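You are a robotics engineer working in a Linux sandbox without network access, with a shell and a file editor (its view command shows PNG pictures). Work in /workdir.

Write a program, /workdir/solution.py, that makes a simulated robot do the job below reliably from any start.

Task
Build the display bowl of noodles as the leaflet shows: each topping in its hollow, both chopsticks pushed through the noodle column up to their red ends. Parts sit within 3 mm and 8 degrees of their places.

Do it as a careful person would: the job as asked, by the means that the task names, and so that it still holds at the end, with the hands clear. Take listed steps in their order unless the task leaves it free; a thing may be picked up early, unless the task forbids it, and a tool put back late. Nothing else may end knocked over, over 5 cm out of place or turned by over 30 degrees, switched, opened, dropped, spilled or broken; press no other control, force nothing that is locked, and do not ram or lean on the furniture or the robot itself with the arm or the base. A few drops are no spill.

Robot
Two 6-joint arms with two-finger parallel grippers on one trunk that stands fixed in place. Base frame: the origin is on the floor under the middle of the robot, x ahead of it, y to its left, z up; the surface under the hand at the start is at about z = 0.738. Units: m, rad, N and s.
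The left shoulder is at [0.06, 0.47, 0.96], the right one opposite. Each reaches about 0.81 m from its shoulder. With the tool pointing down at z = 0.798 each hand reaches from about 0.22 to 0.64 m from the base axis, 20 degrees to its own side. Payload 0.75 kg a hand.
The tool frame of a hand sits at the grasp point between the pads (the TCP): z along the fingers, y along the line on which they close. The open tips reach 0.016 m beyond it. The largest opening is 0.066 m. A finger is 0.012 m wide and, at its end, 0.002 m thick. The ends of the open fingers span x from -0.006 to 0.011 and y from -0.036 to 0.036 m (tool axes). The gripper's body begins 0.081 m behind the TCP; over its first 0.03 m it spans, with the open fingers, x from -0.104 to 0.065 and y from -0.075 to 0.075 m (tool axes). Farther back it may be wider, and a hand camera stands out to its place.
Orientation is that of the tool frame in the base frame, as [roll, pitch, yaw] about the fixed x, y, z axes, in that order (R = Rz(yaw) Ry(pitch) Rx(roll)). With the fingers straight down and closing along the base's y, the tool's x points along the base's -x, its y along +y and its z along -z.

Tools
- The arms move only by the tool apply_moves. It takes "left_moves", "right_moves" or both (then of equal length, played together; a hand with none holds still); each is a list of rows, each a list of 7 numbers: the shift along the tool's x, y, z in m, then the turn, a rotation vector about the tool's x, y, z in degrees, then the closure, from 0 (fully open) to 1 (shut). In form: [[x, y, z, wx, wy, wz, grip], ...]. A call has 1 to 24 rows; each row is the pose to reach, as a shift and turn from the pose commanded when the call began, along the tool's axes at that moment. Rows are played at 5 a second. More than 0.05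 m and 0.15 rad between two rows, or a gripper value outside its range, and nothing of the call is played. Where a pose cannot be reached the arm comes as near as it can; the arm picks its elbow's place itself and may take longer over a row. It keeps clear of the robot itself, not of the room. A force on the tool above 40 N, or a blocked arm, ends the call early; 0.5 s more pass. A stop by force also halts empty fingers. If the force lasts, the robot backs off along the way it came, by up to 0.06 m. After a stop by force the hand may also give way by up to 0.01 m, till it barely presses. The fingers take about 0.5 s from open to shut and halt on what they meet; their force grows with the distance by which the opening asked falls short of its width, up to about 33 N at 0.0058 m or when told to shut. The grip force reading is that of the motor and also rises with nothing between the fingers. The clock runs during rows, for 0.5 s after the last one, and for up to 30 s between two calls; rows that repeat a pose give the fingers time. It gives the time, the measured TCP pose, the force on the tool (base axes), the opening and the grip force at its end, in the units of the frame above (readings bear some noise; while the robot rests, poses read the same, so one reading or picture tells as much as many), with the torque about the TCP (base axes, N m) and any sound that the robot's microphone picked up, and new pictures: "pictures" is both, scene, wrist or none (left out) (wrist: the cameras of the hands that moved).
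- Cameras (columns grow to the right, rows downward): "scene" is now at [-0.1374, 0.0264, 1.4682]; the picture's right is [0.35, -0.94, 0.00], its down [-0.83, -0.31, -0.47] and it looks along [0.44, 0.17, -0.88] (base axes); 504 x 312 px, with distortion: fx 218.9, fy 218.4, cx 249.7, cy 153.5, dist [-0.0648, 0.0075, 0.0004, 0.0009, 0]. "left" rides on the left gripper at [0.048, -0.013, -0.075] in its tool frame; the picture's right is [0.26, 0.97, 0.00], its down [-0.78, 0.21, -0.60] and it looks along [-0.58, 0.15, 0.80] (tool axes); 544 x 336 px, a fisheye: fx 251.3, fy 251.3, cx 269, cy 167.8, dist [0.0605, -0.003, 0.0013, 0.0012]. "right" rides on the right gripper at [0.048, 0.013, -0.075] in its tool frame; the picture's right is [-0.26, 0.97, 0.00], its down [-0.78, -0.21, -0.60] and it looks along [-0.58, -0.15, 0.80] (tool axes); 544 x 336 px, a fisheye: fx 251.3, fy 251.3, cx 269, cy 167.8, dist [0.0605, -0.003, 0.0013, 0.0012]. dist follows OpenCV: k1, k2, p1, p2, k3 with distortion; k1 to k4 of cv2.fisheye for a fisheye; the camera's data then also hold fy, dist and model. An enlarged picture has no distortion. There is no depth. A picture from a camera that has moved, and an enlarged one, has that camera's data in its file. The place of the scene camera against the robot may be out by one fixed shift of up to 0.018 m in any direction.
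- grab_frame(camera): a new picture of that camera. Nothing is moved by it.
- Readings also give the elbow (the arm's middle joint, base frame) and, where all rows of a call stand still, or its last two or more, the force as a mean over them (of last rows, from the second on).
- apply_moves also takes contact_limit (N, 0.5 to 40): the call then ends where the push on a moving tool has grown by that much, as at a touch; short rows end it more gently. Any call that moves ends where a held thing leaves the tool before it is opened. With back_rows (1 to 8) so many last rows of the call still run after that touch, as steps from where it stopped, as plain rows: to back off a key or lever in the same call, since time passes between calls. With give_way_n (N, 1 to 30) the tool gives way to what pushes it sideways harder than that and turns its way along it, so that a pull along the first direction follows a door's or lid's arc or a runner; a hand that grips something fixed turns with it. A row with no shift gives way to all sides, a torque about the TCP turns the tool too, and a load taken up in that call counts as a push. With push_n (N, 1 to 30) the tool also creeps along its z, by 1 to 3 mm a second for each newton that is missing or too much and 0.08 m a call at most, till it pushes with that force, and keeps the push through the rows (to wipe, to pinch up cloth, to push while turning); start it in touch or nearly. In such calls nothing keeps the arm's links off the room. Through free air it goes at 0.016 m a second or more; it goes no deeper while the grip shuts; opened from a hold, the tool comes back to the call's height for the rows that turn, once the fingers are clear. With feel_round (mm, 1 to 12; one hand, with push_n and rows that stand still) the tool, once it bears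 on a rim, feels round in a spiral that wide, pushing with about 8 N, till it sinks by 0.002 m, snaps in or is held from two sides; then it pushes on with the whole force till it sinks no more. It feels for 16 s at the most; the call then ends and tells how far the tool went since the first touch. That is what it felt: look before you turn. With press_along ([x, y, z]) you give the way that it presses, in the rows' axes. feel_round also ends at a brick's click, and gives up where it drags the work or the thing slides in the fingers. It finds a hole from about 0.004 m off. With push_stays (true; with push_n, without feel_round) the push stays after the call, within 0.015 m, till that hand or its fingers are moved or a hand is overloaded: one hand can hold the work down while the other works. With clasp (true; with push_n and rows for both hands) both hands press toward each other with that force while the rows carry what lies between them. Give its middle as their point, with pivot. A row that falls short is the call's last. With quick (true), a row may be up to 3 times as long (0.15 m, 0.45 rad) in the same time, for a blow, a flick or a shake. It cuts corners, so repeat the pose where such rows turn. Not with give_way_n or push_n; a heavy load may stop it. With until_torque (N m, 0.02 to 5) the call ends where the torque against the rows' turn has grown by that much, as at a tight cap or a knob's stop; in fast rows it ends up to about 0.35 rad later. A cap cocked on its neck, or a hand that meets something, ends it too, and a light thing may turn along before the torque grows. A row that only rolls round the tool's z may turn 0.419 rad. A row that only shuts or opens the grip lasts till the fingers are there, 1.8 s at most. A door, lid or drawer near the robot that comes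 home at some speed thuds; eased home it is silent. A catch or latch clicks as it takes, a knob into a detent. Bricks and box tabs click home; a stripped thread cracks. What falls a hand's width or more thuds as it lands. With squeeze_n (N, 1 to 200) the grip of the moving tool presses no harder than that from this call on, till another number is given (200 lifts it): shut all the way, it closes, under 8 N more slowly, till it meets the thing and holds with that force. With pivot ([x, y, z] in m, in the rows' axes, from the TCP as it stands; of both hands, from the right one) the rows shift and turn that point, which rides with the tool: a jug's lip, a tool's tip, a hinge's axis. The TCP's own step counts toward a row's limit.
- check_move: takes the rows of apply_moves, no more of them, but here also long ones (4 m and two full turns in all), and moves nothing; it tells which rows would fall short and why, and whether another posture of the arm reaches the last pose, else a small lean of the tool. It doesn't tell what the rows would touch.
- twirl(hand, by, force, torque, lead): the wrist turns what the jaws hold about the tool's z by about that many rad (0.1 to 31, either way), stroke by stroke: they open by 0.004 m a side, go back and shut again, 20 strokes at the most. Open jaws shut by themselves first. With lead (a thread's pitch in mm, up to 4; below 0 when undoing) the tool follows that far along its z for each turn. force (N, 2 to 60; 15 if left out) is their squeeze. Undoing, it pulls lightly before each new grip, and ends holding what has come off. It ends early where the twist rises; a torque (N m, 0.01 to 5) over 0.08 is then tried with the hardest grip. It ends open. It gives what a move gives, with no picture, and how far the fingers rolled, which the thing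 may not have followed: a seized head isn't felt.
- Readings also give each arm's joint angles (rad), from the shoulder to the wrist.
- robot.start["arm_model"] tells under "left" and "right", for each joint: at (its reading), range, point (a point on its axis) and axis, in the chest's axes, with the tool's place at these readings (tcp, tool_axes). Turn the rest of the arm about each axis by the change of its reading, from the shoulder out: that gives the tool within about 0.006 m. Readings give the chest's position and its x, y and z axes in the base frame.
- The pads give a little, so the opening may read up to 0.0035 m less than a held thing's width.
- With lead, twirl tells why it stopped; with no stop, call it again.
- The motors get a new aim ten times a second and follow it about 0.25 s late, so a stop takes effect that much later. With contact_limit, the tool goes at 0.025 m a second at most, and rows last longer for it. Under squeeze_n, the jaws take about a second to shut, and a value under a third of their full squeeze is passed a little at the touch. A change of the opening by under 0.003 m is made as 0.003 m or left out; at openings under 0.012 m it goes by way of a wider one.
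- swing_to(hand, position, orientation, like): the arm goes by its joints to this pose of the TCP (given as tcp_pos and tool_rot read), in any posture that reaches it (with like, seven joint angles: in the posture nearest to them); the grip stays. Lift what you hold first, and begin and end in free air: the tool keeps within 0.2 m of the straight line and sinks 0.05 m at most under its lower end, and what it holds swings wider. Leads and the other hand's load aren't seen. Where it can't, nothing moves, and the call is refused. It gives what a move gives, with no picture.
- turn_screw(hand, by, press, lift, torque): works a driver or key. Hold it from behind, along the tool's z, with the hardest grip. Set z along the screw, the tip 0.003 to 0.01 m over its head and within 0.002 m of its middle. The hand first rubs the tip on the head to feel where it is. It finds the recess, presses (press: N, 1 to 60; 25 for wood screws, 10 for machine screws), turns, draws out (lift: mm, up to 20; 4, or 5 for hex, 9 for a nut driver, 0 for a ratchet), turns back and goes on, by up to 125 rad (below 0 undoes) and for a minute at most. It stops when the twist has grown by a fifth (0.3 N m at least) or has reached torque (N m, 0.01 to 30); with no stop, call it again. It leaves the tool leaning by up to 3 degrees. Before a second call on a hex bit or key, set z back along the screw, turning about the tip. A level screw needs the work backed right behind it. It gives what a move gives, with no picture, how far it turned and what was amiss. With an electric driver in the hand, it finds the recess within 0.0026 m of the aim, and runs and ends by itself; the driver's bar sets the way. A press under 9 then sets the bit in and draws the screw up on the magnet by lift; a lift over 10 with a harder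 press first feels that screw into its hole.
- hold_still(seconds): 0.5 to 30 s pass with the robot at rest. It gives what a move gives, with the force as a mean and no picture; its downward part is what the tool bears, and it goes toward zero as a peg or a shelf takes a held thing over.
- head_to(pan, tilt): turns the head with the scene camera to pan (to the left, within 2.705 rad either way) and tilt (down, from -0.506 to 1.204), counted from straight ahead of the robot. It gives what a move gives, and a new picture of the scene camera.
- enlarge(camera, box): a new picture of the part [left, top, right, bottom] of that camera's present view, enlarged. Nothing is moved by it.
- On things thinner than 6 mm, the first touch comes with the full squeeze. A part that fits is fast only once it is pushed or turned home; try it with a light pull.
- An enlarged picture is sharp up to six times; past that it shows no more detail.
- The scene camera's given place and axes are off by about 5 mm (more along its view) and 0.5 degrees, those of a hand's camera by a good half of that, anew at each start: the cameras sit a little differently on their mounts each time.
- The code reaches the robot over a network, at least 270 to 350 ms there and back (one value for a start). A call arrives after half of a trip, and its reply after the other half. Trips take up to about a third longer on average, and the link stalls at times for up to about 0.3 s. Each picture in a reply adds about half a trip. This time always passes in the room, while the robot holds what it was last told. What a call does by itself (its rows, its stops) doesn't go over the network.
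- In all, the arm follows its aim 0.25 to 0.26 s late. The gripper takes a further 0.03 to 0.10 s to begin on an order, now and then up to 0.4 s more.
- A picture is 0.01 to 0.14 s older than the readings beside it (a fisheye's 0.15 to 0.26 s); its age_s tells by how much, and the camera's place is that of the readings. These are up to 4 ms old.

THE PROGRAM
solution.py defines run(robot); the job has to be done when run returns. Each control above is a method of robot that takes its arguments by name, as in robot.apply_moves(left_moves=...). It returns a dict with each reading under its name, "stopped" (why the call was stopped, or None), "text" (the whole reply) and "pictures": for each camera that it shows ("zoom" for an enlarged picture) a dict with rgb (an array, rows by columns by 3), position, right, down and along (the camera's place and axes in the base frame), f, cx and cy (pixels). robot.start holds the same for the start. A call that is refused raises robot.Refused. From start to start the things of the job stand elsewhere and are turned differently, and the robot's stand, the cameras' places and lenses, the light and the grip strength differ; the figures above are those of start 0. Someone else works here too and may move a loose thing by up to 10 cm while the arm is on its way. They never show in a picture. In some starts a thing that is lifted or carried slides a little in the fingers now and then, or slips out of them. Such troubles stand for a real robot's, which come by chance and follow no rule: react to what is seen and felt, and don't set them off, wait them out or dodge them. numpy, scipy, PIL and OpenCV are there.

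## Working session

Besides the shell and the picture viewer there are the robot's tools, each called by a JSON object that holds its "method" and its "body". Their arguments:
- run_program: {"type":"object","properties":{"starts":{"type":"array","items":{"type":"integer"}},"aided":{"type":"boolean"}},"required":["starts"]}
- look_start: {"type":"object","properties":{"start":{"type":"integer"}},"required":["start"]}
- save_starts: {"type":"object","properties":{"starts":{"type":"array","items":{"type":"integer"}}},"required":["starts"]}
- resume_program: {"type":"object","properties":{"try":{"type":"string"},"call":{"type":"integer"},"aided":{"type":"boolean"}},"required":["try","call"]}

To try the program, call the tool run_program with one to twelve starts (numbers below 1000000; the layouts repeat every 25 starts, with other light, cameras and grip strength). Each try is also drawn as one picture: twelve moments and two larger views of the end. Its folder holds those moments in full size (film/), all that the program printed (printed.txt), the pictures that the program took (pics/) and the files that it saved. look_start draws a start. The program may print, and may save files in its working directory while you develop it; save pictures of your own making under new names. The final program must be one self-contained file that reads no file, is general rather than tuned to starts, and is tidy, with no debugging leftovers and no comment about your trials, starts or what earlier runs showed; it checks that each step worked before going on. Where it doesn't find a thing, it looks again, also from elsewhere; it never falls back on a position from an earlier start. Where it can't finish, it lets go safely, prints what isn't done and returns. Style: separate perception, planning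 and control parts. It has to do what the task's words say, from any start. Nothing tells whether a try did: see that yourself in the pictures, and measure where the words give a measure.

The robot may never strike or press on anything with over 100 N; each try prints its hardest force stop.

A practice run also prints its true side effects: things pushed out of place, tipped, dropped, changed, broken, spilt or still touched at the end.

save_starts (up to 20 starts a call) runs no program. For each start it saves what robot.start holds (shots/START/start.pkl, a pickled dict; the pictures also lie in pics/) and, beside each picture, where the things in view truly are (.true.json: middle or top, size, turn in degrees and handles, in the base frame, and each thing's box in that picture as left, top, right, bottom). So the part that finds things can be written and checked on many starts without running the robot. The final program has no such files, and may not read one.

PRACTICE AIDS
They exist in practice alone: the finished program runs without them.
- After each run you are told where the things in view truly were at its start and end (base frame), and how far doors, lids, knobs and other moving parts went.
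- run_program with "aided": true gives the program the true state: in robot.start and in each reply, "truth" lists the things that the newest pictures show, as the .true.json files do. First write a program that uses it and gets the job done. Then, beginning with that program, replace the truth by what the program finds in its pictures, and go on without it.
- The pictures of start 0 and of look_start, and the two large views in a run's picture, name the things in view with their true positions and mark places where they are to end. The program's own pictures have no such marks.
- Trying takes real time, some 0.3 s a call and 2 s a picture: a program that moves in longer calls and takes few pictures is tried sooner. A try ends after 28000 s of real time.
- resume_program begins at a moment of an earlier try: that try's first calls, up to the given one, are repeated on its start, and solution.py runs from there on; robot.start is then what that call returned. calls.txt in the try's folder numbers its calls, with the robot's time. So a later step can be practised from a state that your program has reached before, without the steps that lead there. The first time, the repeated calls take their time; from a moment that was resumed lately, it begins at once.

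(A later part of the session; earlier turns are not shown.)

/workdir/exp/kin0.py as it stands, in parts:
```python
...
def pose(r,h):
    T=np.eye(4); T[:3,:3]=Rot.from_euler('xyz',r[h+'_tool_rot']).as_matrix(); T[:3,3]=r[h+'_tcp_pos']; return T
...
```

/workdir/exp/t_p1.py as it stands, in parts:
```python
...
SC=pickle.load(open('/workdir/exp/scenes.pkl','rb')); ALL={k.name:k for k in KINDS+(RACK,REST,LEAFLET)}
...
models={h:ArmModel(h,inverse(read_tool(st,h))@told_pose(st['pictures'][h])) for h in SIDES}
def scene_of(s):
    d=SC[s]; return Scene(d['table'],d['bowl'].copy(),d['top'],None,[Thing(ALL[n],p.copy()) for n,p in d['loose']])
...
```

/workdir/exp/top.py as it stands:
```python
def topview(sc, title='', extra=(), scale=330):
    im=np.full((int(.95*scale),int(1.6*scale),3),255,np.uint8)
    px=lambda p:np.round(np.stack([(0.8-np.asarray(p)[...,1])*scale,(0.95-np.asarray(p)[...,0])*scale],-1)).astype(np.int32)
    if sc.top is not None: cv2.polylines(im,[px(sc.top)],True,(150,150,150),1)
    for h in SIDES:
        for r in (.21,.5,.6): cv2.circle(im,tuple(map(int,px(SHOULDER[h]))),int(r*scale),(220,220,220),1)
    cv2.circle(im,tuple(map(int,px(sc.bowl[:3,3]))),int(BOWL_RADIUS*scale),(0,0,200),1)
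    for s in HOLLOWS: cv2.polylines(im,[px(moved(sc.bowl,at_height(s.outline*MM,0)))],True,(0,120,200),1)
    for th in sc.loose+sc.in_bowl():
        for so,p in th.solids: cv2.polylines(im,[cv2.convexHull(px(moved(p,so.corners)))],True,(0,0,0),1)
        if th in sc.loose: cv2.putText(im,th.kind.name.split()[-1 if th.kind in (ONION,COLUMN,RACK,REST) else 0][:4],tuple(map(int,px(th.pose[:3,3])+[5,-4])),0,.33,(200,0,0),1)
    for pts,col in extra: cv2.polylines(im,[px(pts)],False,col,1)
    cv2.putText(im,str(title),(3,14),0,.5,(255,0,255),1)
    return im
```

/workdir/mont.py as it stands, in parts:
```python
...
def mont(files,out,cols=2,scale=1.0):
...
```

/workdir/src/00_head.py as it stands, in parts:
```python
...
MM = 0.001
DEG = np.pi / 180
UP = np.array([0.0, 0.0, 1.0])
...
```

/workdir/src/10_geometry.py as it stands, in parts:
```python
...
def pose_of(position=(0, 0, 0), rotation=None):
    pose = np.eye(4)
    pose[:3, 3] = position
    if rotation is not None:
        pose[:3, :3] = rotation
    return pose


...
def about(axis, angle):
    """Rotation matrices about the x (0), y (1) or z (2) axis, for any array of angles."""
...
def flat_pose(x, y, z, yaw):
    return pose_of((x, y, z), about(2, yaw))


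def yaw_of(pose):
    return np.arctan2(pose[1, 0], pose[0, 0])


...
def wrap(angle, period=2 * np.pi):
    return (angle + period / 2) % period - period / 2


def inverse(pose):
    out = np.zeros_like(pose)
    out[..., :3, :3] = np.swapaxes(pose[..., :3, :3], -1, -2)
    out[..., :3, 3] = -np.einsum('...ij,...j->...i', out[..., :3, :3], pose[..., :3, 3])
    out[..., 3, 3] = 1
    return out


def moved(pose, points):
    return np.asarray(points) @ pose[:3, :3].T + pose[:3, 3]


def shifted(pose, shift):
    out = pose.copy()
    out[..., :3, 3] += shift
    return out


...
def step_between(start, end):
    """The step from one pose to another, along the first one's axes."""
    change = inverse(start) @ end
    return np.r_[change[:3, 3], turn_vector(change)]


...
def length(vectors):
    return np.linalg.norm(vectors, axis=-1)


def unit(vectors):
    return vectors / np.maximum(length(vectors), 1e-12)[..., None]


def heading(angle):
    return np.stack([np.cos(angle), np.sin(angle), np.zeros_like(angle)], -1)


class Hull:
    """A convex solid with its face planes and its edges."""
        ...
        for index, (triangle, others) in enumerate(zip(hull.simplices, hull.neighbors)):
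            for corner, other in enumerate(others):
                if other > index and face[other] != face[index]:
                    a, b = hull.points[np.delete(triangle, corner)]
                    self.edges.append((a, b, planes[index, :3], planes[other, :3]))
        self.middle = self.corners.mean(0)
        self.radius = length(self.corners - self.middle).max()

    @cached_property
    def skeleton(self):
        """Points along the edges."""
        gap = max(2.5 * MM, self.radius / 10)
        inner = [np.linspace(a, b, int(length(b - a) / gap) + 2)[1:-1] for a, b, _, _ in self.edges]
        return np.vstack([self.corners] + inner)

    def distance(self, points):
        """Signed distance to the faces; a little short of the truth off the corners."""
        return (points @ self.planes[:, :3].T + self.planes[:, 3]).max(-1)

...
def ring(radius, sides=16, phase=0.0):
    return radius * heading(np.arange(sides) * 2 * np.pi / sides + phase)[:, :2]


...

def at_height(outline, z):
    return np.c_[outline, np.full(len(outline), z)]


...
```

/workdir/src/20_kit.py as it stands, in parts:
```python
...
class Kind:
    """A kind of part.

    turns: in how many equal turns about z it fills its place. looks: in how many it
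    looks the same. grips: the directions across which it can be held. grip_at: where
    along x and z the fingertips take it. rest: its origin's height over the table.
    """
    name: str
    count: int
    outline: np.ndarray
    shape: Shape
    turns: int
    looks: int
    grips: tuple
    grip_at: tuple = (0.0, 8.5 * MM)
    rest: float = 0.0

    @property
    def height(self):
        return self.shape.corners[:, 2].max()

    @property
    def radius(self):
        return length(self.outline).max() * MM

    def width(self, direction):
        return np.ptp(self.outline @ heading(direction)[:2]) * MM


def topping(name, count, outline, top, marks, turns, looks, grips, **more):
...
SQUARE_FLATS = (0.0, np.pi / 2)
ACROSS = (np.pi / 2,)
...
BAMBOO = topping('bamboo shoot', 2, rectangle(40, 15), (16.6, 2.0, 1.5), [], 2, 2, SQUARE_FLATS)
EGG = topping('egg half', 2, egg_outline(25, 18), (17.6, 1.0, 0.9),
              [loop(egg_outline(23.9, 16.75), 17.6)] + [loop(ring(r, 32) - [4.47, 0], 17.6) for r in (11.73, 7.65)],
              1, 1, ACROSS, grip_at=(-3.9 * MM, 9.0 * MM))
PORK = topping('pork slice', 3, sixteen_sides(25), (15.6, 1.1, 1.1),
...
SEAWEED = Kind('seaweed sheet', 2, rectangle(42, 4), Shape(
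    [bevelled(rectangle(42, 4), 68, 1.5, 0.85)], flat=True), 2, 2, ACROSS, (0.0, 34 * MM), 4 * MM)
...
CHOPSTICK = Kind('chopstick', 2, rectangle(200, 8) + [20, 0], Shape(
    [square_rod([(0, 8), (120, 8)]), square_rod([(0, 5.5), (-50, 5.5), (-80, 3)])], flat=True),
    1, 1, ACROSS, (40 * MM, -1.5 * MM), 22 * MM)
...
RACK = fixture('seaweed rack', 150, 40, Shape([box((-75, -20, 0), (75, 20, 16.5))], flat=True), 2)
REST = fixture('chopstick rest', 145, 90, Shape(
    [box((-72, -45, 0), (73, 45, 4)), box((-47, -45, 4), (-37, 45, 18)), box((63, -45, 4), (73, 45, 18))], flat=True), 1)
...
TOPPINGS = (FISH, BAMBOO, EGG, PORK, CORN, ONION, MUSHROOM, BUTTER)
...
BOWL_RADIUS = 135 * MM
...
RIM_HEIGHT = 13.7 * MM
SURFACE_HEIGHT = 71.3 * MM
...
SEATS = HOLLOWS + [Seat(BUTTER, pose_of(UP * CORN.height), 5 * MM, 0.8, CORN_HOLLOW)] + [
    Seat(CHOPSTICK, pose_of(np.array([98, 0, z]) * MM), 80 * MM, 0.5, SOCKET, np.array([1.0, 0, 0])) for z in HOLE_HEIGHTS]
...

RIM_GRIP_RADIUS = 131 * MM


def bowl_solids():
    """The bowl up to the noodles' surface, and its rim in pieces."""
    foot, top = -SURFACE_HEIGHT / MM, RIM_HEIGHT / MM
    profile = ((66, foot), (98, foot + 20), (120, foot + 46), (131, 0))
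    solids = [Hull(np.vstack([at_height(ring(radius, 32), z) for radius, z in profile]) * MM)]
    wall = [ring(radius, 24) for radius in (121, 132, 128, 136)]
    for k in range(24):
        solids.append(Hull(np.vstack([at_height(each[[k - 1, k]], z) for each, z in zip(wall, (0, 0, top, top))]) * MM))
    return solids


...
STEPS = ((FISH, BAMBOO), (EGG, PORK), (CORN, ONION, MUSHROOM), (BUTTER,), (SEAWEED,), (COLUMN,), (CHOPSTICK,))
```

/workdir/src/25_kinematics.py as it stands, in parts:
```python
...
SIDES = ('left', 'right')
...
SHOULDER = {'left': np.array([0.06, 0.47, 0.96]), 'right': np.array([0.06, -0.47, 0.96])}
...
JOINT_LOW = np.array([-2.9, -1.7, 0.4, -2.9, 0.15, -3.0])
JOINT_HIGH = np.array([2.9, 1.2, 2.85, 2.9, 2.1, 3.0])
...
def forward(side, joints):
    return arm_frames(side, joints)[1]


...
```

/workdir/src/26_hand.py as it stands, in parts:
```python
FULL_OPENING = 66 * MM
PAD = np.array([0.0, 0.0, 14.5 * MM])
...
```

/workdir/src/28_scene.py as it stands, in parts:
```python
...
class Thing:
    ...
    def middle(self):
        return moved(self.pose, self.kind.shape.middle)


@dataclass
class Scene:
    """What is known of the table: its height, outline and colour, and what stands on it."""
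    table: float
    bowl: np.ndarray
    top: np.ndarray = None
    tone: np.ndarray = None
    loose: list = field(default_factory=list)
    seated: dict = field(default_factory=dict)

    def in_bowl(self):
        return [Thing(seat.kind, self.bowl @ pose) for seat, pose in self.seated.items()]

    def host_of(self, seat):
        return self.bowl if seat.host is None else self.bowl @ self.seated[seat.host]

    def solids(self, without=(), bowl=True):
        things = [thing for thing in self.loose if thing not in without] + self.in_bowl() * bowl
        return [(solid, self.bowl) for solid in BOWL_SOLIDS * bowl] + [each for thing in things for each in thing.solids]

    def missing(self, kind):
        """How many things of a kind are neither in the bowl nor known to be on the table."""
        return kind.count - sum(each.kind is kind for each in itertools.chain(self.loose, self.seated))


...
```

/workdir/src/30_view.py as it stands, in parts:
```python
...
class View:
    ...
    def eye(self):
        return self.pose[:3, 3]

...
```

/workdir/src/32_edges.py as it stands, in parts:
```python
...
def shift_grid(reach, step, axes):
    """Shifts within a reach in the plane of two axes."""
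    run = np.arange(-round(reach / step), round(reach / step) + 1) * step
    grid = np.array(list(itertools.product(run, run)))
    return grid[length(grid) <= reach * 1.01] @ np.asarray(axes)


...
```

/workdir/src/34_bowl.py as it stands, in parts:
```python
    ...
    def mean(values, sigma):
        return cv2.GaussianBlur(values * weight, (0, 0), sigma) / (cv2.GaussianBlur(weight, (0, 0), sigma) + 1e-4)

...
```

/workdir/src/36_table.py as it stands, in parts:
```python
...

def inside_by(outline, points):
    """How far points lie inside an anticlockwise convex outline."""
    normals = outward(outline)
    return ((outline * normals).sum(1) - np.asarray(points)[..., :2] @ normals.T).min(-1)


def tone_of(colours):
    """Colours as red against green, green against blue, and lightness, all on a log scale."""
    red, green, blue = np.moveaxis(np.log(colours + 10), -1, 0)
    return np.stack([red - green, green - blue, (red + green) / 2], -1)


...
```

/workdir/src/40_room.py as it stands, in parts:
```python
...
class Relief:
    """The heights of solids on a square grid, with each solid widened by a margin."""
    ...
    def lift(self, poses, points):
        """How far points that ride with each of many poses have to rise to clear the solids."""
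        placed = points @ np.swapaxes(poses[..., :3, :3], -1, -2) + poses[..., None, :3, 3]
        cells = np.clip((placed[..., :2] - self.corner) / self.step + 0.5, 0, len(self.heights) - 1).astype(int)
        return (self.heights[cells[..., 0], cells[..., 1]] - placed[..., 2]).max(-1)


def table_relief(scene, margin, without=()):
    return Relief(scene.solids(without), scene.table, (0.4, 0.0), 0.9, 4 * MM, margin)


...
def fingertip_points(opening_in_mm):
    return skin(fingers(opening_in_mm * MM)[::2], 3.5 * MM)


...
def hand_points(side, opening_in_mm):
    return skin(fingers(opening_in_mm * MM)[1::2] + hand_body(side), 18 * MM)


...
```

View /tmp/a.png

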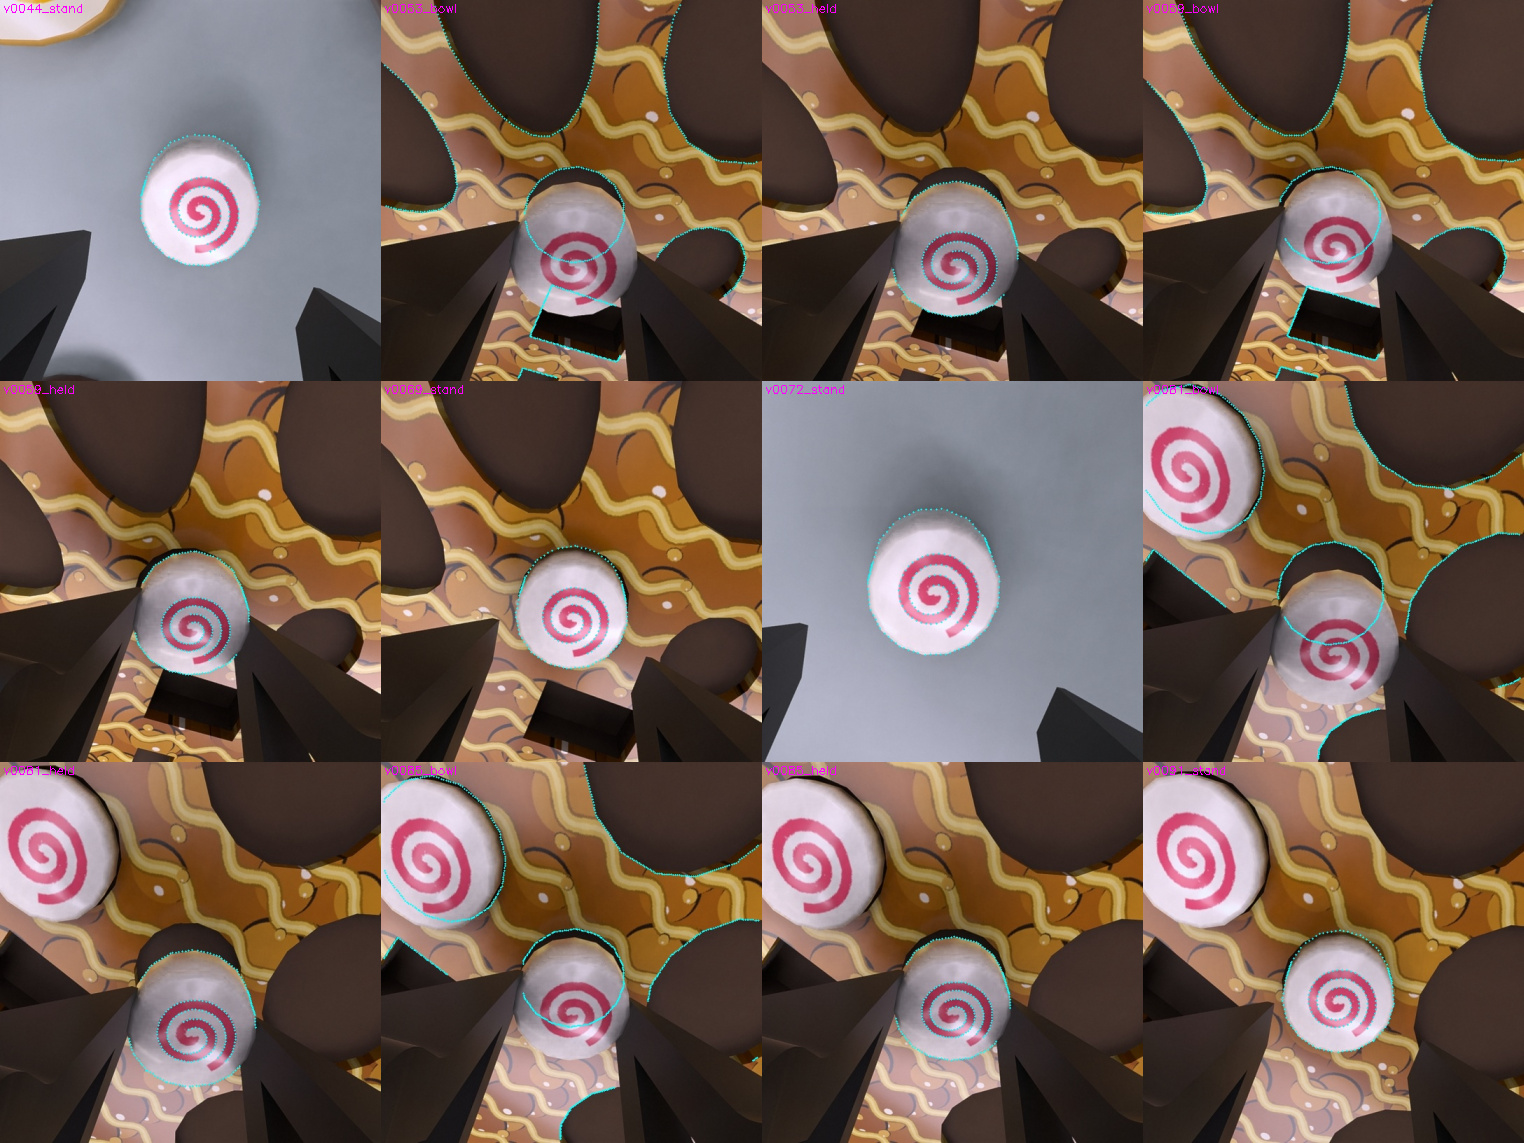

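```bash
cd /workdir
python3 - <<'EOF'
import re
def sub(f,a,b,n=1):
    s=open(f).read(); assert a in s,(f,a); open(f,'w').write(s.replace(a,b,n))
sub('src/20_kit.py',"1, 1, ACROSS, grip_at=(-3.9 * MM, 9.0 * MM))","1, 1, SQUARE_FLATS, grip_at=(-3.9 * MM, 9.0 * MM))")
sub('src/20_kit.py','''
    def width(self, direction):
        return np.ptp(self.outline @ heading(direction)[:2]) * MM
''','''
    @property
    def hover(self):
        """How far above their grip the fingertips are clear of the part."""
        return max(40 * MM, self.height - self.grip_at[1] + 20 * MM)
''')
sub('src/20_kit.py','''    @property
    def outline(self):
        return moved(self.mouth''','''    @property
    def lead(self):
        """The point of the part that enters first."""
        return self.way * (self.kind.shape.corners @ self.way).min()

    @property
    def outline(self):
        return moved(self.mouth''')
sub('src/20_kit.py','''RIM_GRIP_RADIUS = 131 * MM
''','''BOWL_PROFILE = np.array([(66, 0), (98, 20), (120, 46), (131, 71.3)])
''')
sub('src/20_kit.py','''    foot, top = -SURFACE_HEIGHT / MM, RIM_HEIGHT / MM
    profile = ((66, foot), (98, foot + 20), (120, foot + 46), (131, 0))
    solids = [Hull(np.vstack([at_height(ring(radius, 32), z) for radius, z in profile]) * MM)]
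''','''    foot, top = -SURFACE_HEIGHT / MM, RIM_HEIGHT / MM
    solids = [Hull(np.vstack([at_height(ring(radius, 32), foot + z) for radius, z in BOWL_PROFILE]) * MM)]
''')
s=open('src/36_table.py').read(); a=s.index('def inside_by'); b=s.index('def tone_of'); ins=s[a:b]; open('src/36_table.py','w').write(s[:a]+s[b:])
sub('src/10_geometry.py','def at_height(',ins+'''def outline_around(points):
    """The anticlockwise convex outline of points as seen from above."""
    return points[ConvexHull(points[:, :2]).vertices, :2]


def at_height(''')
s=open('src/10_geometry.py').read(); a=s.index('    @cached_property\n    def skeleton'); b=s.index('    def distance'); open('src/10_geometry.py','w').write(s[:a]+s[b:])
sub('src/28_scene.py','''        return moved(self.pose, self.kind.shape.middle)
''','''        return moved(self.pose, self.kind.shape.middle)

    @property
    def corners(self):
        return moved(self.pose, self.kind.shape.corners)

    def distance(self, spots):
        """How far spots lie from the thing, as seen from above."""
        outline, spots = outline_around(self.corners), np.asarray(spots)[..., :2]
        sides, offsets = np.roll(outline, -1, 0) - outline, spots[..., None, :] - outline
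        shares = np.clip((offsets * sides).sum(-1) / ((sides ** 2).sum(-1) + 1e-12), 0, 1)
        return length(offsets - shares[..., None] * sides).min(-1) * (inside_by(outline, spots) < 0)
''')
sub('src/28_scene.py','''    seated: dict = field(default_factory=dict)
''','''    seated: dict = field(default_factory=dict)
    bowl_way: list = field(default_factory=list)
''')
EOF
cat > exp/sub.py <<'EOF'
def sub(f,a,b,n=1):
    f='/workdir/src/'+[x for x in __import__('os').listdir('/workdir/src') if x.startswith(f)][0] if len(f)==2 else f
    s=open(f).read(); assert a in s,(f,a); open(f,'w').write(s.replace(a,b,n))
def cut(f,a,b,new=''):
    f='/workdir/src/'+[x for x in __import__('os').listdir('/workdir/src') if x.startswith(f)][0] if len(f)==2 else f
    s=open(f).read(); i=s.index(a); j=s.index(b,i+1) if b else len(s); open(f,'w').write(s[:i]+new+s[j:]); return s[i:j]
EOF
cat > src/42_transfers.py <<'EOF'
# ======================================================================================
# Planning: which hand takes a part, and how
# ======================================================================================

PITCHES = np.arange(-50, 51, 10) * DEG
PLATFORM_EDGE = 0.215


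@dataclass
class Hold:
    """The tool's pose in a part's frame, the part's width between the fingers, and a cost."""
    tool: np.ndarray
    width: float
    cost: float = 0.0


@dataclass
class Transfer:
    """A part's way to a goal, which is in a seat or else on the table."""
    side: str
    thing: Thing
    hold: Hold
    opening: float
    goal: np.ndarray
    seat: Seat
    cost: float


@lru_cache(maxsize=None)
def holds_of(kind):
    holds = []
    for direction, half_turn, pitch in itertools.product(kind.grips, (0, np.pi), PITCHES):
        across = heading(direction)
        spans = kind.outline @ across[:2] * MM
        point = np.array([kind.grip_at[0], 0, kind.grip_at[1] + 4 * MM * abs(np.sin(pitch)) * (kind in TOPPINGS)])
        point += across * ((spans.min() + spans.max()) / 2 - point @ across)
        rotation = about(2, direction + half_turn - np.pi / 2) @ about(1, np.pi + pitch)
        by_its_ends = kind in (EGG, BAMBOO) and direction == 0
        holds.append(Hold(pose_of(point, rotation) @ pose_of(-PAD), np.ptp(spans), 1.5 * by_its_ends))
    return holds


def release_opening(width):
    return max(width + 4 * MM, 13 * MM)


def posture_costs(model, tools):
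    """How awkward tool poses are for an arm; infinite where it cannot take them."""
    joints = model.joints(tools)
    slack = np.minimum(joints - JOINT_LOW, JOINT_HIGH - joints)
    read = forward(model.side, joints)
    from_shoulder = length(read[..., :2, 3] - SHOULDER[model.side][:2])
    camera_down = -(tools[..., :3, :3] @ unit(PAD - model.mount[:3, 3]))[..., 2]
    costs = (np.clip(1 - slack / [0.3, 0.15, 0.5, 0.3, 0.25, 0.2], 0, 1) ** 2).sum(-1) * 3
    costs += 4 * (1 + tools[..., 2, 2]) + 3 * np.clip(0.85 - camera_down, 0, 1) + 0.3 * joints[..., 3] ** 2
    costs += np.clip((0.23 - from_shoulder) / 0.03, 0, 3) + np.clip((PLATFORM_EDGE + 0.01 - read[..., 0, 3]) / 0.02, 0, 2)
    return np.where(slack.min(-1) > 0.02, costs, np.inf)


def free_spots(scene, side, thing):
    """Two spots on the table, handy for an arm and apart from each other, with room for a part."""
    spots = np.array(list(itertools.product(np.arange(0.27, 0.62, 0.015), np.arange(-0.6, 0.61, 0.015))))
    rooms = [inside_by(scene.top, spots)] + [each.distance(spots) for each in scene.loose if each is not thing]
    rooms += [length(spots - middle) - BOWL_RADIUS - 30 * MM for middle in [scene.bowl[:2, 3], *scene.bowl_way]]
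    room = np.min(rooms, 0) - thing.kind.radius
    costs = np.clip(60 * MM - room, 0, None) / (12 * MM) + length(spots - thing.pose[:2, 3]) / 0.25
    costs += ((length(spots - SHOULDER[side][:2]) - 0.39) / 0.08) ** 2 + np.where(room < 22 * MM, np.inf, 0)
    first = costs.argmin()
    second = (costs + 100 * (length(spots - spots[first]) < 0.1)).argmin()
    return [spots[index] for index in (first, second) if np.isfinite(costs[index])]


class Planner:
    """Weighs the ways of moving parts, in the scene as it is known when the planner is made."""
    FINGER_MARGINS = (6 * MM, 3.5 * MM, 1.5 * MM)
    TIGHTNESS = np.array([0.0, 0.7, 2.5, np.inf])
    SEAT_WEIGHT = 1.5
    DETOUR = 5.0

    def __init__(self, scene, models):
        self.scene, self.models = scene, models
        self._reliefs = {}

    def reliefs(self, thing, middle):
        key = (thing, *np.round(middle[:2], 3))
        if key not in self._reliefs:
            solids, floor = self.scene.solids([thing]), self.scene.table
            self._reliefs[key] = [Relief(solids, floor, middle, 0.26, 4 * MM, 9 * MM)] + [
                Relief(solids, floor, middle, 0.07, 1 * MM, margin) for margin in self.FINGER_MARGINS]
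        return self._reliefs[key]

    def costs(self, side, thing, poses, openings, approach):
        """The cost of each hold of a part at each of some poses that lie at one spot."""
        model = self.models[side]
        tools = np.asarray(poses)[:, None] @ np.array([hold.tool for hold in holds_of(thing.kind)])
        costs = np.maximum(posture_costs(model, tools), 0.5 * posture_costs(model, shifted(tools, approach)))
        if np.isinf(costs).all():
            return costs
        coarse, *fine = self.reliefs(thing, (tools[..., :3, :3] @ PAD + tools[..., :3, 3]).mean((0, 1)))
        sizes = np.broadcast_to(np.round(np.asarray(openings) / MM).astype(int), costs.shape)
        for size in np.unique(sizes):
            chosen = (sizes == size) & np.isfinite(costs)
            _, first, back = np.unique(np.round(tools[chosen], 5) + 0.0, True, True, axis=0)
            distinct = tools[chosen][first]
            touching = sum(relief.lift(distinct, fingertip_points(size)) > -1.5 * MM for relief in fine)
            low = np.clip(coarse.lift(distinct, hand_points(side, size)) / (12 * MM) + 1.4, 0, None)
            costs[chosen] += (self.TIGHTNESS[touching] + np.where(low < 1, low, np.inf))[back.ravel()]
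        return costs

    def pick_costs(self, side, thing, poses):
        """The cost of each hold of a part at each of some poses, and how far to open for it."""
        holds = holds_of(thing.kind)
        wide, narrow = ([min(hold.width + more, FULL_OPENING) for hold in holds] for more in (16 * MM, 9 * MM))
        roomy, tight = (self.costs(side, thing, poses, each, UP * thing.kind.hover) for each in (wide, narrow))
        return np.minimum(roomy, tight + 1) + [hold.cost for hold in holds], np.where(roomy < tight + 1, wide, narrow)

    def seat_costs(self, side, thing, seat):
        """The poses in which a part fills a seat, and the cost of each hold at each of them."""
        home, holds = self.scene.host_of(seat) @ seat.home, holds_of(seat.kind)
        poses = [home @ flat_pose(0, 0, 0, k * 2 * np.pi / seat.kind.turns) for k in range(seat.kind.turns)]
        approach = home[:3, :3] @ seat.way * (seat.depth + 20 * MM)
        costs = self.costs(side, thing, poses, [release_opening(hold.width) for hold in holds], approach)
        cameras = np.array([hold.tool for hold in holds]) @ self.models[side].mount
        in_sight = (unit(seat.lead - cameras[:, :3, 3]) * cameras[:, :3, 2]).sum(1) > np.cos(31 * DEG)
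        return poses, self.SEAT_WEIGHT * np.where(in_sight, costs, np.inf)

    def transfers(self, thing, seats, sides=SIDES):
        """The ways of taking a part to one of some seats or, with none given, aside; the best first.

        Where no hold suits both ends, the part is put down on the way to be taken anew.
        """
        found, holds = [], holds_of(thing.kind)
        for side in sides:
            (picks,), (openings,) = self.pick_costs(side, thing, [thing.pose])
            if np.isinf(picks).all():
                continue
            ends = [(seat, *self.seat_costs(side, thing, seat)) for seat in seats]
            onward = np.min([costs.min(0) for _, _, costs in ends] or [np.zeros(len(holds))], 0)
            if not seats or (picks + onward).min() > picks.min() + onward.min() + self.DETOUR:
                ends += [(None, *end) for end in self.stops(side, thing, onward)]
            for seat, poses, costs in ends:
                totals = picks + costs.min(0)
                found += [Transfer(side, thing, holds[k], openings[k], poses[costs[:, k].argmin()], seat, totals[k])
                          for k in np.flatnonzero(np.isfinite(totals))]
        return sorted(found, key=lambda transfer: transfer.cost)

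    def stops(self, side, thing, onward):
        """Poses on the table, and the cost of each hold there with that of the best way onward."""
        for spot in free_spots(self.scene, side, thing) if thing.kind.rest == 0 else []:
            poses = [flat_pose(*spot, self.scene.table, k * np.pi / 8) for k in range(16 // thing.kind.turns)]
            poses = [pose @ flat_pose(0, 0, 0, k * 2 * np.pi / thing.kind.turns) for pose in poses for k in range(thing.kind.turns)]
            costs, _ = self.pick_costs(side, thing, poses)
            yield poses, costs + (costs + onward).min(1, keepdims=True) + self.DETOUR
EOF
python3 - <<'EOF'
exec(open('/workdir/exp/sub.py').read())
sub('42','''            poses = [flat_pose(*spot, self.scene.table, k * np.pi / 8) for k in range(16 // thing.kind.turns)]
            poses = [pose @ flat_pose(0, 0, 0, k * 2 * np.pi / thing.kind.turns) for pose in poses for k in range(thing.kind.turns)]
''','''            poses = [flat_pose(*spot, self.scene.table, k * np.pi / 8) for k in range(16)]
''')
EOF
cat > src/44_strokes.py <<'EOF'
# ======================================================================================
# Planning: drawing the bowl by its rim to where both hands reach into it
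# ======================================================================================

HANDY_SPOT = np.array([0.35, 0.03])
HANDY_YAW = -82 * DEG
RIM_GRIP = np.array([131 * MM, 0.0, 6 * MM])
RIM_WIDTH = 8 * MM
RIM_OPENING = 26 * MM
PIVOT_BEHIND = 26 * MM


@dataclass
class Stroke:
    """The poses that the bowl passes while a hand holds it, and that hand's pose in the bowl's frame."""
    side: str
    tool: np.ndarray
    poses: np.ndarray


def in_bowls_way(scene, goal):
    """The loose things that lie in the bowl's way to a goal, or too near to it there."""
    way = np.linspace(scene.bowl[:2, 3], goal, 8)
    return [thing for thing in scene.loose if thing.distance(way).min() < BOWL_RADIUS + 5 * MM
            or thing.distance(goal) < BOWL_RADIUS + 40 * MM]


def bowl_goal(scene):
    """The spot nearest to the handiest one where the bowl stands safely and clear of the holders."""
    spots = HANDY_SPOT + shift_grid(0.2, 5 * MM, np.eye(2))
    room = np.min([inside_by(scene.top, spots) - 85 * MM] + [
        thing.distance(spots) - BOWL_RADIUS - 25 * MM for thing in scene.loose if not thing.kind.stands_free], 0)
    return spots[(length(spots - HANDY_SPOT) - 10 * np.minimum(room, 0)).argmin()]


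def bowl_misses(poses, goal):
    """How far poses of the bowl are from a goal; under 1 is near enough."""
    yaws = np.arctan2(poses[..., 1, 0], poses[..., 0, 0])
    return np.hypot(length(poses[..., :2, 3] - goal) / (20 * MM), wrap(yaws - HANDY_YAW) / (22 * DEG))


def stroke_poses(bowl, grips, turns, pulls):
    """The bowl's poses along strokes. Held at its rim, it follows like a cart on two wheels."""
    turned = turns[:, None] * np.linspace(0, 1, 9)
    toward = heading(yaw_of(bowl) + grips[:, None] + turned)
    rolled = np.cumsum(np.pad(toward[:, 1:] + toward[:, :-1], ((0, 0), (1, 0), (0, 0))), 1) / 16
    poses = np.tile(bowl, turned.shape + (1, 1))
    poses[..., :3, :3] = about(2, yaw_of(bowl) + turned)
    return shifted(poses, pulls[:, None, None] * rolled + PIVOT_BEHIND * (toward - toward[:, :1]))


def bowl_room(scene, spots):
    """How far the bowl at spots is from the table's edge and from touching anything."""
    rooms = [inside_by(scene.top, spots) - 60 * MM]
    for thing in scene.loose:
        height = (thing.corners[:, 2].max() - scene.table) / MM
        rooms.append(thing.distance(spots) - np.interp(height + 10, *BOWL_PROFILE.T[::-1]) * MM)
    return np.min(rooms, 0)


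def next_stroke(scene, models, goal):
    """The stroke that brings the bowl nearest to a goal, or None where none brings it nearer."""
    grips, turns, pulls = np.array(list(itertools.product(
        np.arange(0, 360, 12) * DEG, np.arange(-100, 101, 10) * DEG, np.arange(-45, 166, 15) * MM))).T
    poses = stroke_poses(scene.bowl, grips, turns, pulls)
    room = bowl_room(scene, poses[..., :2, 3])
    gains = bowl_misses(scene.bowl, goal) - bowl_misses(poses[:, -1], goal) + np.minimum(pulls, 0) / (60 * MM)
    useful = (gains > 0.25) & (room.min(1) >= np.minimum(room[:, 0], 15 * MM) - 1e-6)
    grips, poses, gains = grips[useful], poses[useful], gains[useful]
    around = np.tile(np.eye(4), (len(grips), 1, 1))
    around[:, :3, :3] = about(2, grips)
    relief, best, most = table_relief(scene, 10 * MM, bowl=False), None, -np.inf
    own = Relief([each for thing in scene.in_bowl() for each in thing.solids], scene.table, scene.bowl[:3, 3], 0.3, 2 * MM, 4 * MM)
    for side, half_turn, pitch in itertools.product(SIDES, (-0.5 * np.pi, 0.5 * np.pi), (0, -25 * DEG, 25 * DEG)):
        model = models[side]
        hold = pose_of(RIM_GRIP + UP * 3 * MM * abs(np.sin(pitch)), about(2, half_turn) @ about(1, np.pi + pitch))
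        holds = around @ hold @ pose_of(-PAD)
        tools = poses[:, ::2] @ holds[:, None]
        smooth = np.abs(np.diff(model.joints(tools), axis=1)).max((1, 2), initial=0) < 1
        merits = np.where(smooth, gains - 0.5 * posture_costs(model, tools).max(1), -np.inf)
        points = np.vstack([hand_points(side, round(RIM_OPENING / MM)), fingertip_points(round(RIM_OPENING / MM))])
        for index in np.argsort(-merits)[:200]:
            if merits[index] > most and max(relief.lift(tools[index], points).max(), own.lift(tools[index, 0], points)) < 0:
                best, most = Stroke(side, holds[index], poses[index]), merits[index]
    return best
EOF
python3 - <<'EOF'
exec(open('/workdir/exp/sub.py').read())
sub('40','''def table_relief(scene, margin, without=()):
    return Relief(scene.solids(without), scene.table''','''def table_relief(scene, margin, bowl=True):
    return Relief(scene.solids(bowl=bowl), scene.table''')
sub('20','''    @property
    def hover(self):''','''    @property
    def stands_free(self):
        """Whether it is a part that can be put down anywhere on the table."""
        return bool(self.grips) and not self.rest

    @property
    def hover(self):''')
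sub('42','if thing.kind.rest == 0 else','if thing.kind.stands_free else')
EOF
cat > exp/t_p2.py <<'EOF'
exec(open('/workdir/exp/t_p1.py').read().split("if __name__")[0]); exec(open('/workdir/exp/top.py').read()); ims=[]
for s in list(map(int,sys.argv[1:])) or SC:
    sc=scene_of(s); out=[]; t0=time.time(); goal=bowl_goal(sc); ex=[]
    sc.bowl_way=list(np.linspace(sc.bowl[:2,3],goal,5))
    if bowl_misses(sc.bowl,goal)>1:
      for th in in_bowls_way(sc,goal):
        if th.kind.stands_free:
            c=Planner(sc,models).transfers(th,[]); out.append(f'aside:{th.kind.name[:4]}{c[0].cost if c else None:.1f}')
            if c: th.pose=c[0].goal
    while bowl_misses(sc.bowl,goal)>1:
        st=next_stroke(sc,models,goal)
        if st is None: out.append('STUCK'); break
        out.append(f'{st.side[0]}[{wrap(yaw_of(st.poses[-1])-yaw_of(sc.bowl))/DEG:.0f}>{bowl_misses(st.poses[-1],goal):.1f}]'); sc.bowl=st.poses[-1]; ex+=[(st.poses[:,:2,3],(0,150,0)),((st.poses@st.tool)[:,:2,3],(255,0,255))]
    sc.bowl_way=[]; ims.append(topview(sc,s,ex)); out.append(f't{time.time()-t0:.0f} |')
    for step in STEPS:
        for _ in range(12):
            P=Planner(sc,models); seats=[x for x in SEATS if x.kind in step and x not in sc.seated and (x.host is None or x.host in sc.seated)]
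            if step==(CHOPSTICK,): seats=seats[:1]
            c=[t for th in sc.loose if th.kind in step for t in P.transfers(th,[x for x in seats if x.kind is th.kind])[:1]]
            if not c:
                out+=['LEFT '+th.kind.name for th in sc.loose if th.kind in step]; break
            t=min(c,key=lambda t:t.cost); out.append(f'{t.thing.kind.name[:4]}{"" if t.seat else "*"}:{pitch(t)}/{t.cost:.1f}')
            if t.seat: sc.loose.remove(t.thing); sc.seated[t.seat]=inverse(sc.bowl)@sc.host_of(t.seat)@t.seat.home
            else: t.thing.pose=t.goal
    print(s,goal,' '.join(out),f't{time.time()-t0:.0f}')
mont(ims,'/tmp/a.png',3)
EOF
time python3 exp/t_p2.py
cat > /tmp/b.py <<'EOF'
exec(open('/workdir/exp/t_p1.py').read().split("if __name__")[0])
for s in SC:
    sc=scene_of(s); o=[]
    for H,K in ((RACK,SEAWEED),(REST,CHOPSTICK)):
        for h in [t for t in sc.loose if t.kind is H]:
            o+=[np.round(step_between(h.pose,t.pose)[[0,1,5]]*[1e3,1e3,1/DEG]) for t in sc.loose if t.kind is K]
    print(s,*o)
EOF
python3 /tmp/b.py
```

```text
0 [0.35 0.03] aside:bamb5.0 aside:swee5.0 r[-90>3.3] r[-60>1.1] l[-10>0.2] t6 | bamb:0/0.0 fish:0/0.0 fish:0/0.0 bamb:10/0.9 pork:0/0.0 pork:0/0.0 egg :0/0.0 egg :10/0.2 pork:10/0.2 mush:0/0.0 spri:10/0.5 swee:20/0.7 seaw:0/0.0 seaw:-10/0.8 nood:30/1.5 chop:0/0.0 chop:0/0.0 t9
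2 [0.35 0.03] l[100>0.3] t2 | fish:0/0.0 fish:0/0.0 bamb:20/0.7 bamb:20/3.0 pork:0/0.0 egg :0/0.0 pork:0/0.0 pork:0/0.0 egg :0/1.7 swee:0/0.0 mush:0/0.0 spri:-10/0.6 butt:-40/6.7 seaw:10/0.2 LEFT seaweed sheet nood:10/0.2 chop:0/0.0 chop:0/0.0 t5
3 [0.36 0.03] aside:pork5.0 aside:bamb5.0 aside:egg 5.0 l[80>2.7] l[10>0.4] t4 | fish:0/0.0 fish:0/0.0 bamb:20/0.7 bamb:30/3.8 pork:0/0.0 egg :0/0.0 pork:0/0.0 egg :10/0.2 pork:-30/6.0 mush:0/0.0 spri:-10/0.6 swee*:40/7.5 swee:0/0.0 butt:0/0.0 seaw:10/2.3 LEFT seaweed sheet nood:10/0.3 chop:0/0.0 chop:0/0.0 t7
4 [0.35 0.03] aside:egg 5.0 l[0>0.3] t2 | fish:0/0.0 bamb:20/0.7 bamb:20/2.9 fish:40/4.4 egg :0/0.0 pork:0/0.0 pork:0/0.0 pork:20/1.7 egg *:-10/6.0 egg :10/0.2 mush:0/0.0 spri:0/0.3 swee:10/0.3 butt:0/0.0 seaw:0/0.1 seaw:-10/2.1 nood:10/0.2 chop:0/0.0 chop:0/0.0 t6
5 [0.35 0.03] aside:egg 5.0 aside:pork5.0 aside:mush5.0 l[10>0.4] t3 | fish:20/0.6 bamb:20/1.3 fish:30/2.2 egg :0/0.0 pork:0/0.0 pork:0/0.0 pork:0/0.0 egg :-10/0.7 mush:0/0.0 swee:0/0.0 spri:0/0.4 butt:10/0.3 seaw:0/0.0 seaw:-10/1.5 nood:10/0.2 chop:0/0.0 chop:0/0.0 t6
8 [0.33 0.04] l[10>0.3] t2 | fish:0/0.0 fish:0/0.0 bamb:20/0.7 bamb:20/2.3 pork:0/0.0 pork:0/0.0 pork:0/0.0 egg :0/0.1 egg :10/0.3 swee:0/0.0 mush:0/0.0 spri:0/0.2 butt:0/0.0 seaw:0/0.0 seaw:10/0.2 nood:10/0.5 chop:0/0.0 chop:0/0.0 t5
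11 [0.35 0.03] r[-100>3.3] r[-60>1.4] l[-20>0.5] t6 | fish:0/0.0 bamb:20/0.7 fish:10/1.7 bamb:20/3.2 pork:0/0.0 egg :0/0.0 pork:0/0.0 pork:10/0.2 swee:0/0.0 spri:0/0.5 mush:20/0.7 butt:0/0.0 seaw:0/0.0 seaw:-10/1.1 nood:10/0.2 chop:0/0.0 chop:0/1.5 t9
13 [0.35 0.03] aside:pork5.0 aside:pork5.0 aside:pork5.0 aside:mush5.0 aside:fish5.1 aside:fish5.0 r[-90>8.8] l[-100>0.4] t5 | fish:0/0.0 fish:0/0.0 bamb:10/0.5 bamb:20/2.5 pork:0/0.0 pork:0/0.0 pork:0/0.0 egg :0/0.0 egg *:-10/5.7 egg :10/0.2 mush:0/0.0 swee:0/0.0 spri:0/0.1 butt:20/0.9 seaw:30/1.5 LEFT seaweed sheet nood:10/0.2 chop:0/0.0 chop:0/0.2 t9
15 [0.35 0.03] aside:pork5.0 aside:pork5.0 aside:egg 5.0 l[10>0.7] t3 | fish:0/0.0 bamb:10/0.4 bamb:20/1.0 fish:-40/6.5 pork:0/0.0 pork:0/0.0 pork:0/0.0 egg :0/0.1 egg :10/1.6 mush:0/0.0 spri:10/0.3 swee:20/1.1 seaw:0/0.0 seaw:10/0.3 nood:10/0.2 chop:0/0.0 chop:0/0.0 t6
16 [0.35 0.03] aside:egg 5.0 aside:egg 5.0 l[10>0.1] t3 | fish:0/0.0 bamb:20/0.7 fish:10/0.9 bamb:20/2.1 egg :0/0.0 pork:0/0.0 pork:0/0.0 pork:0/0.0 egg :10/0.2 swee:0/0.0 mush:10/0.2 spri:0/0.5 butt:0/0.1 seaw:0/0.0 seaw:10/0.5 nood:30/1.5 chop:0/0.0 chop:0/0.0 t6
17 [0.35 0.03] aside:bamb5.1 aside:bamb5.1 aside:spri5.0 l[0>0.5] t3 | bamb:0/0.0 fish:0/0.0 fish:0/0.0 bamb:20/1.0 egg :0/0.0 pork:0/0.0 pork:0/0.0 pork:10/1.4 egg :20/3.7 swee:0/0.0 mush:0/0.0 spri:0/0.2 butt:20/1.3 seaw:0/0.0 seaw:10/1.1 nood:10/0.2 chop:0/0.0 t6
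18 [0.35 0.03] aside:egg 5.0 aside:fish5.0 aside:fish5.0 l[10>0.1] t3 | fish:0/0.0 fish:0/0.0 bamb:20/0.7 bamb:20/2.7 egg :0/0.0 pork:0/0.0 pork:0/0.0 pork:0/0.0 egg *:-20/10.0 egg :10/0.2 swee:0/0.0 mush:0/0.0 spri:-10/0.8 butt:0/0.0 seaw:0/0.0 seaw:10/0.9 nood:20/1.0 chop:0/0.0 chop:0/0.0 t7
0 [-40.   0.   2.] [40. -0.  2.] [-57.  25.  -0.] [-57. -25.  -0.]
2 [ 55.  52. -14.] [132.  30. -13.] [-57. -25.  -0.] [-57.  25.  -0.]
3 [-40.  -0.   3.] [40. -0.  3.] [-57.  25.   0.] [-57. -25.   0.]
4 [40.  0.  3.] [-40.   0.   3.] [-57.  25.   0.] [-49. -25.   0.]
5 [-41.   0.   3.] [39.  0.  3.] [-57. -25.   0.] [-57.  25.   0.]
8 [-40.  -0.   3.] [40. -0.  3.] [-52.  25.  -0.] [-52. -25.  -0.]
11 [-40.  -0.   2.] [40. -0.  2.] [-57.  25.   0.] [-56. -26.   0.]
13 [-40.  -0.   0.] [40.  0.  0.] [-56.  25.   0.] [-56. -25.   0.]
15 [-40.   0.  -1.] [40.  0.  0.] [-55. -25.   0.] [-54.  26.   0.]
16 [40. -0.  2.] [-40.  -0.   1.] [-58.  25.   0.] [-57. -26.   0.]
17 [-40.  -0.   2.] [40. -0.  3.] [-56.  26.  -0.]
18 [40.  0.  0.] [-40.   1.  -2.] [-57.  25.  -0.] [-58. -25.  -0.]
real	1m21.413s
user	1m17.694s
sys	0m2.671s
```

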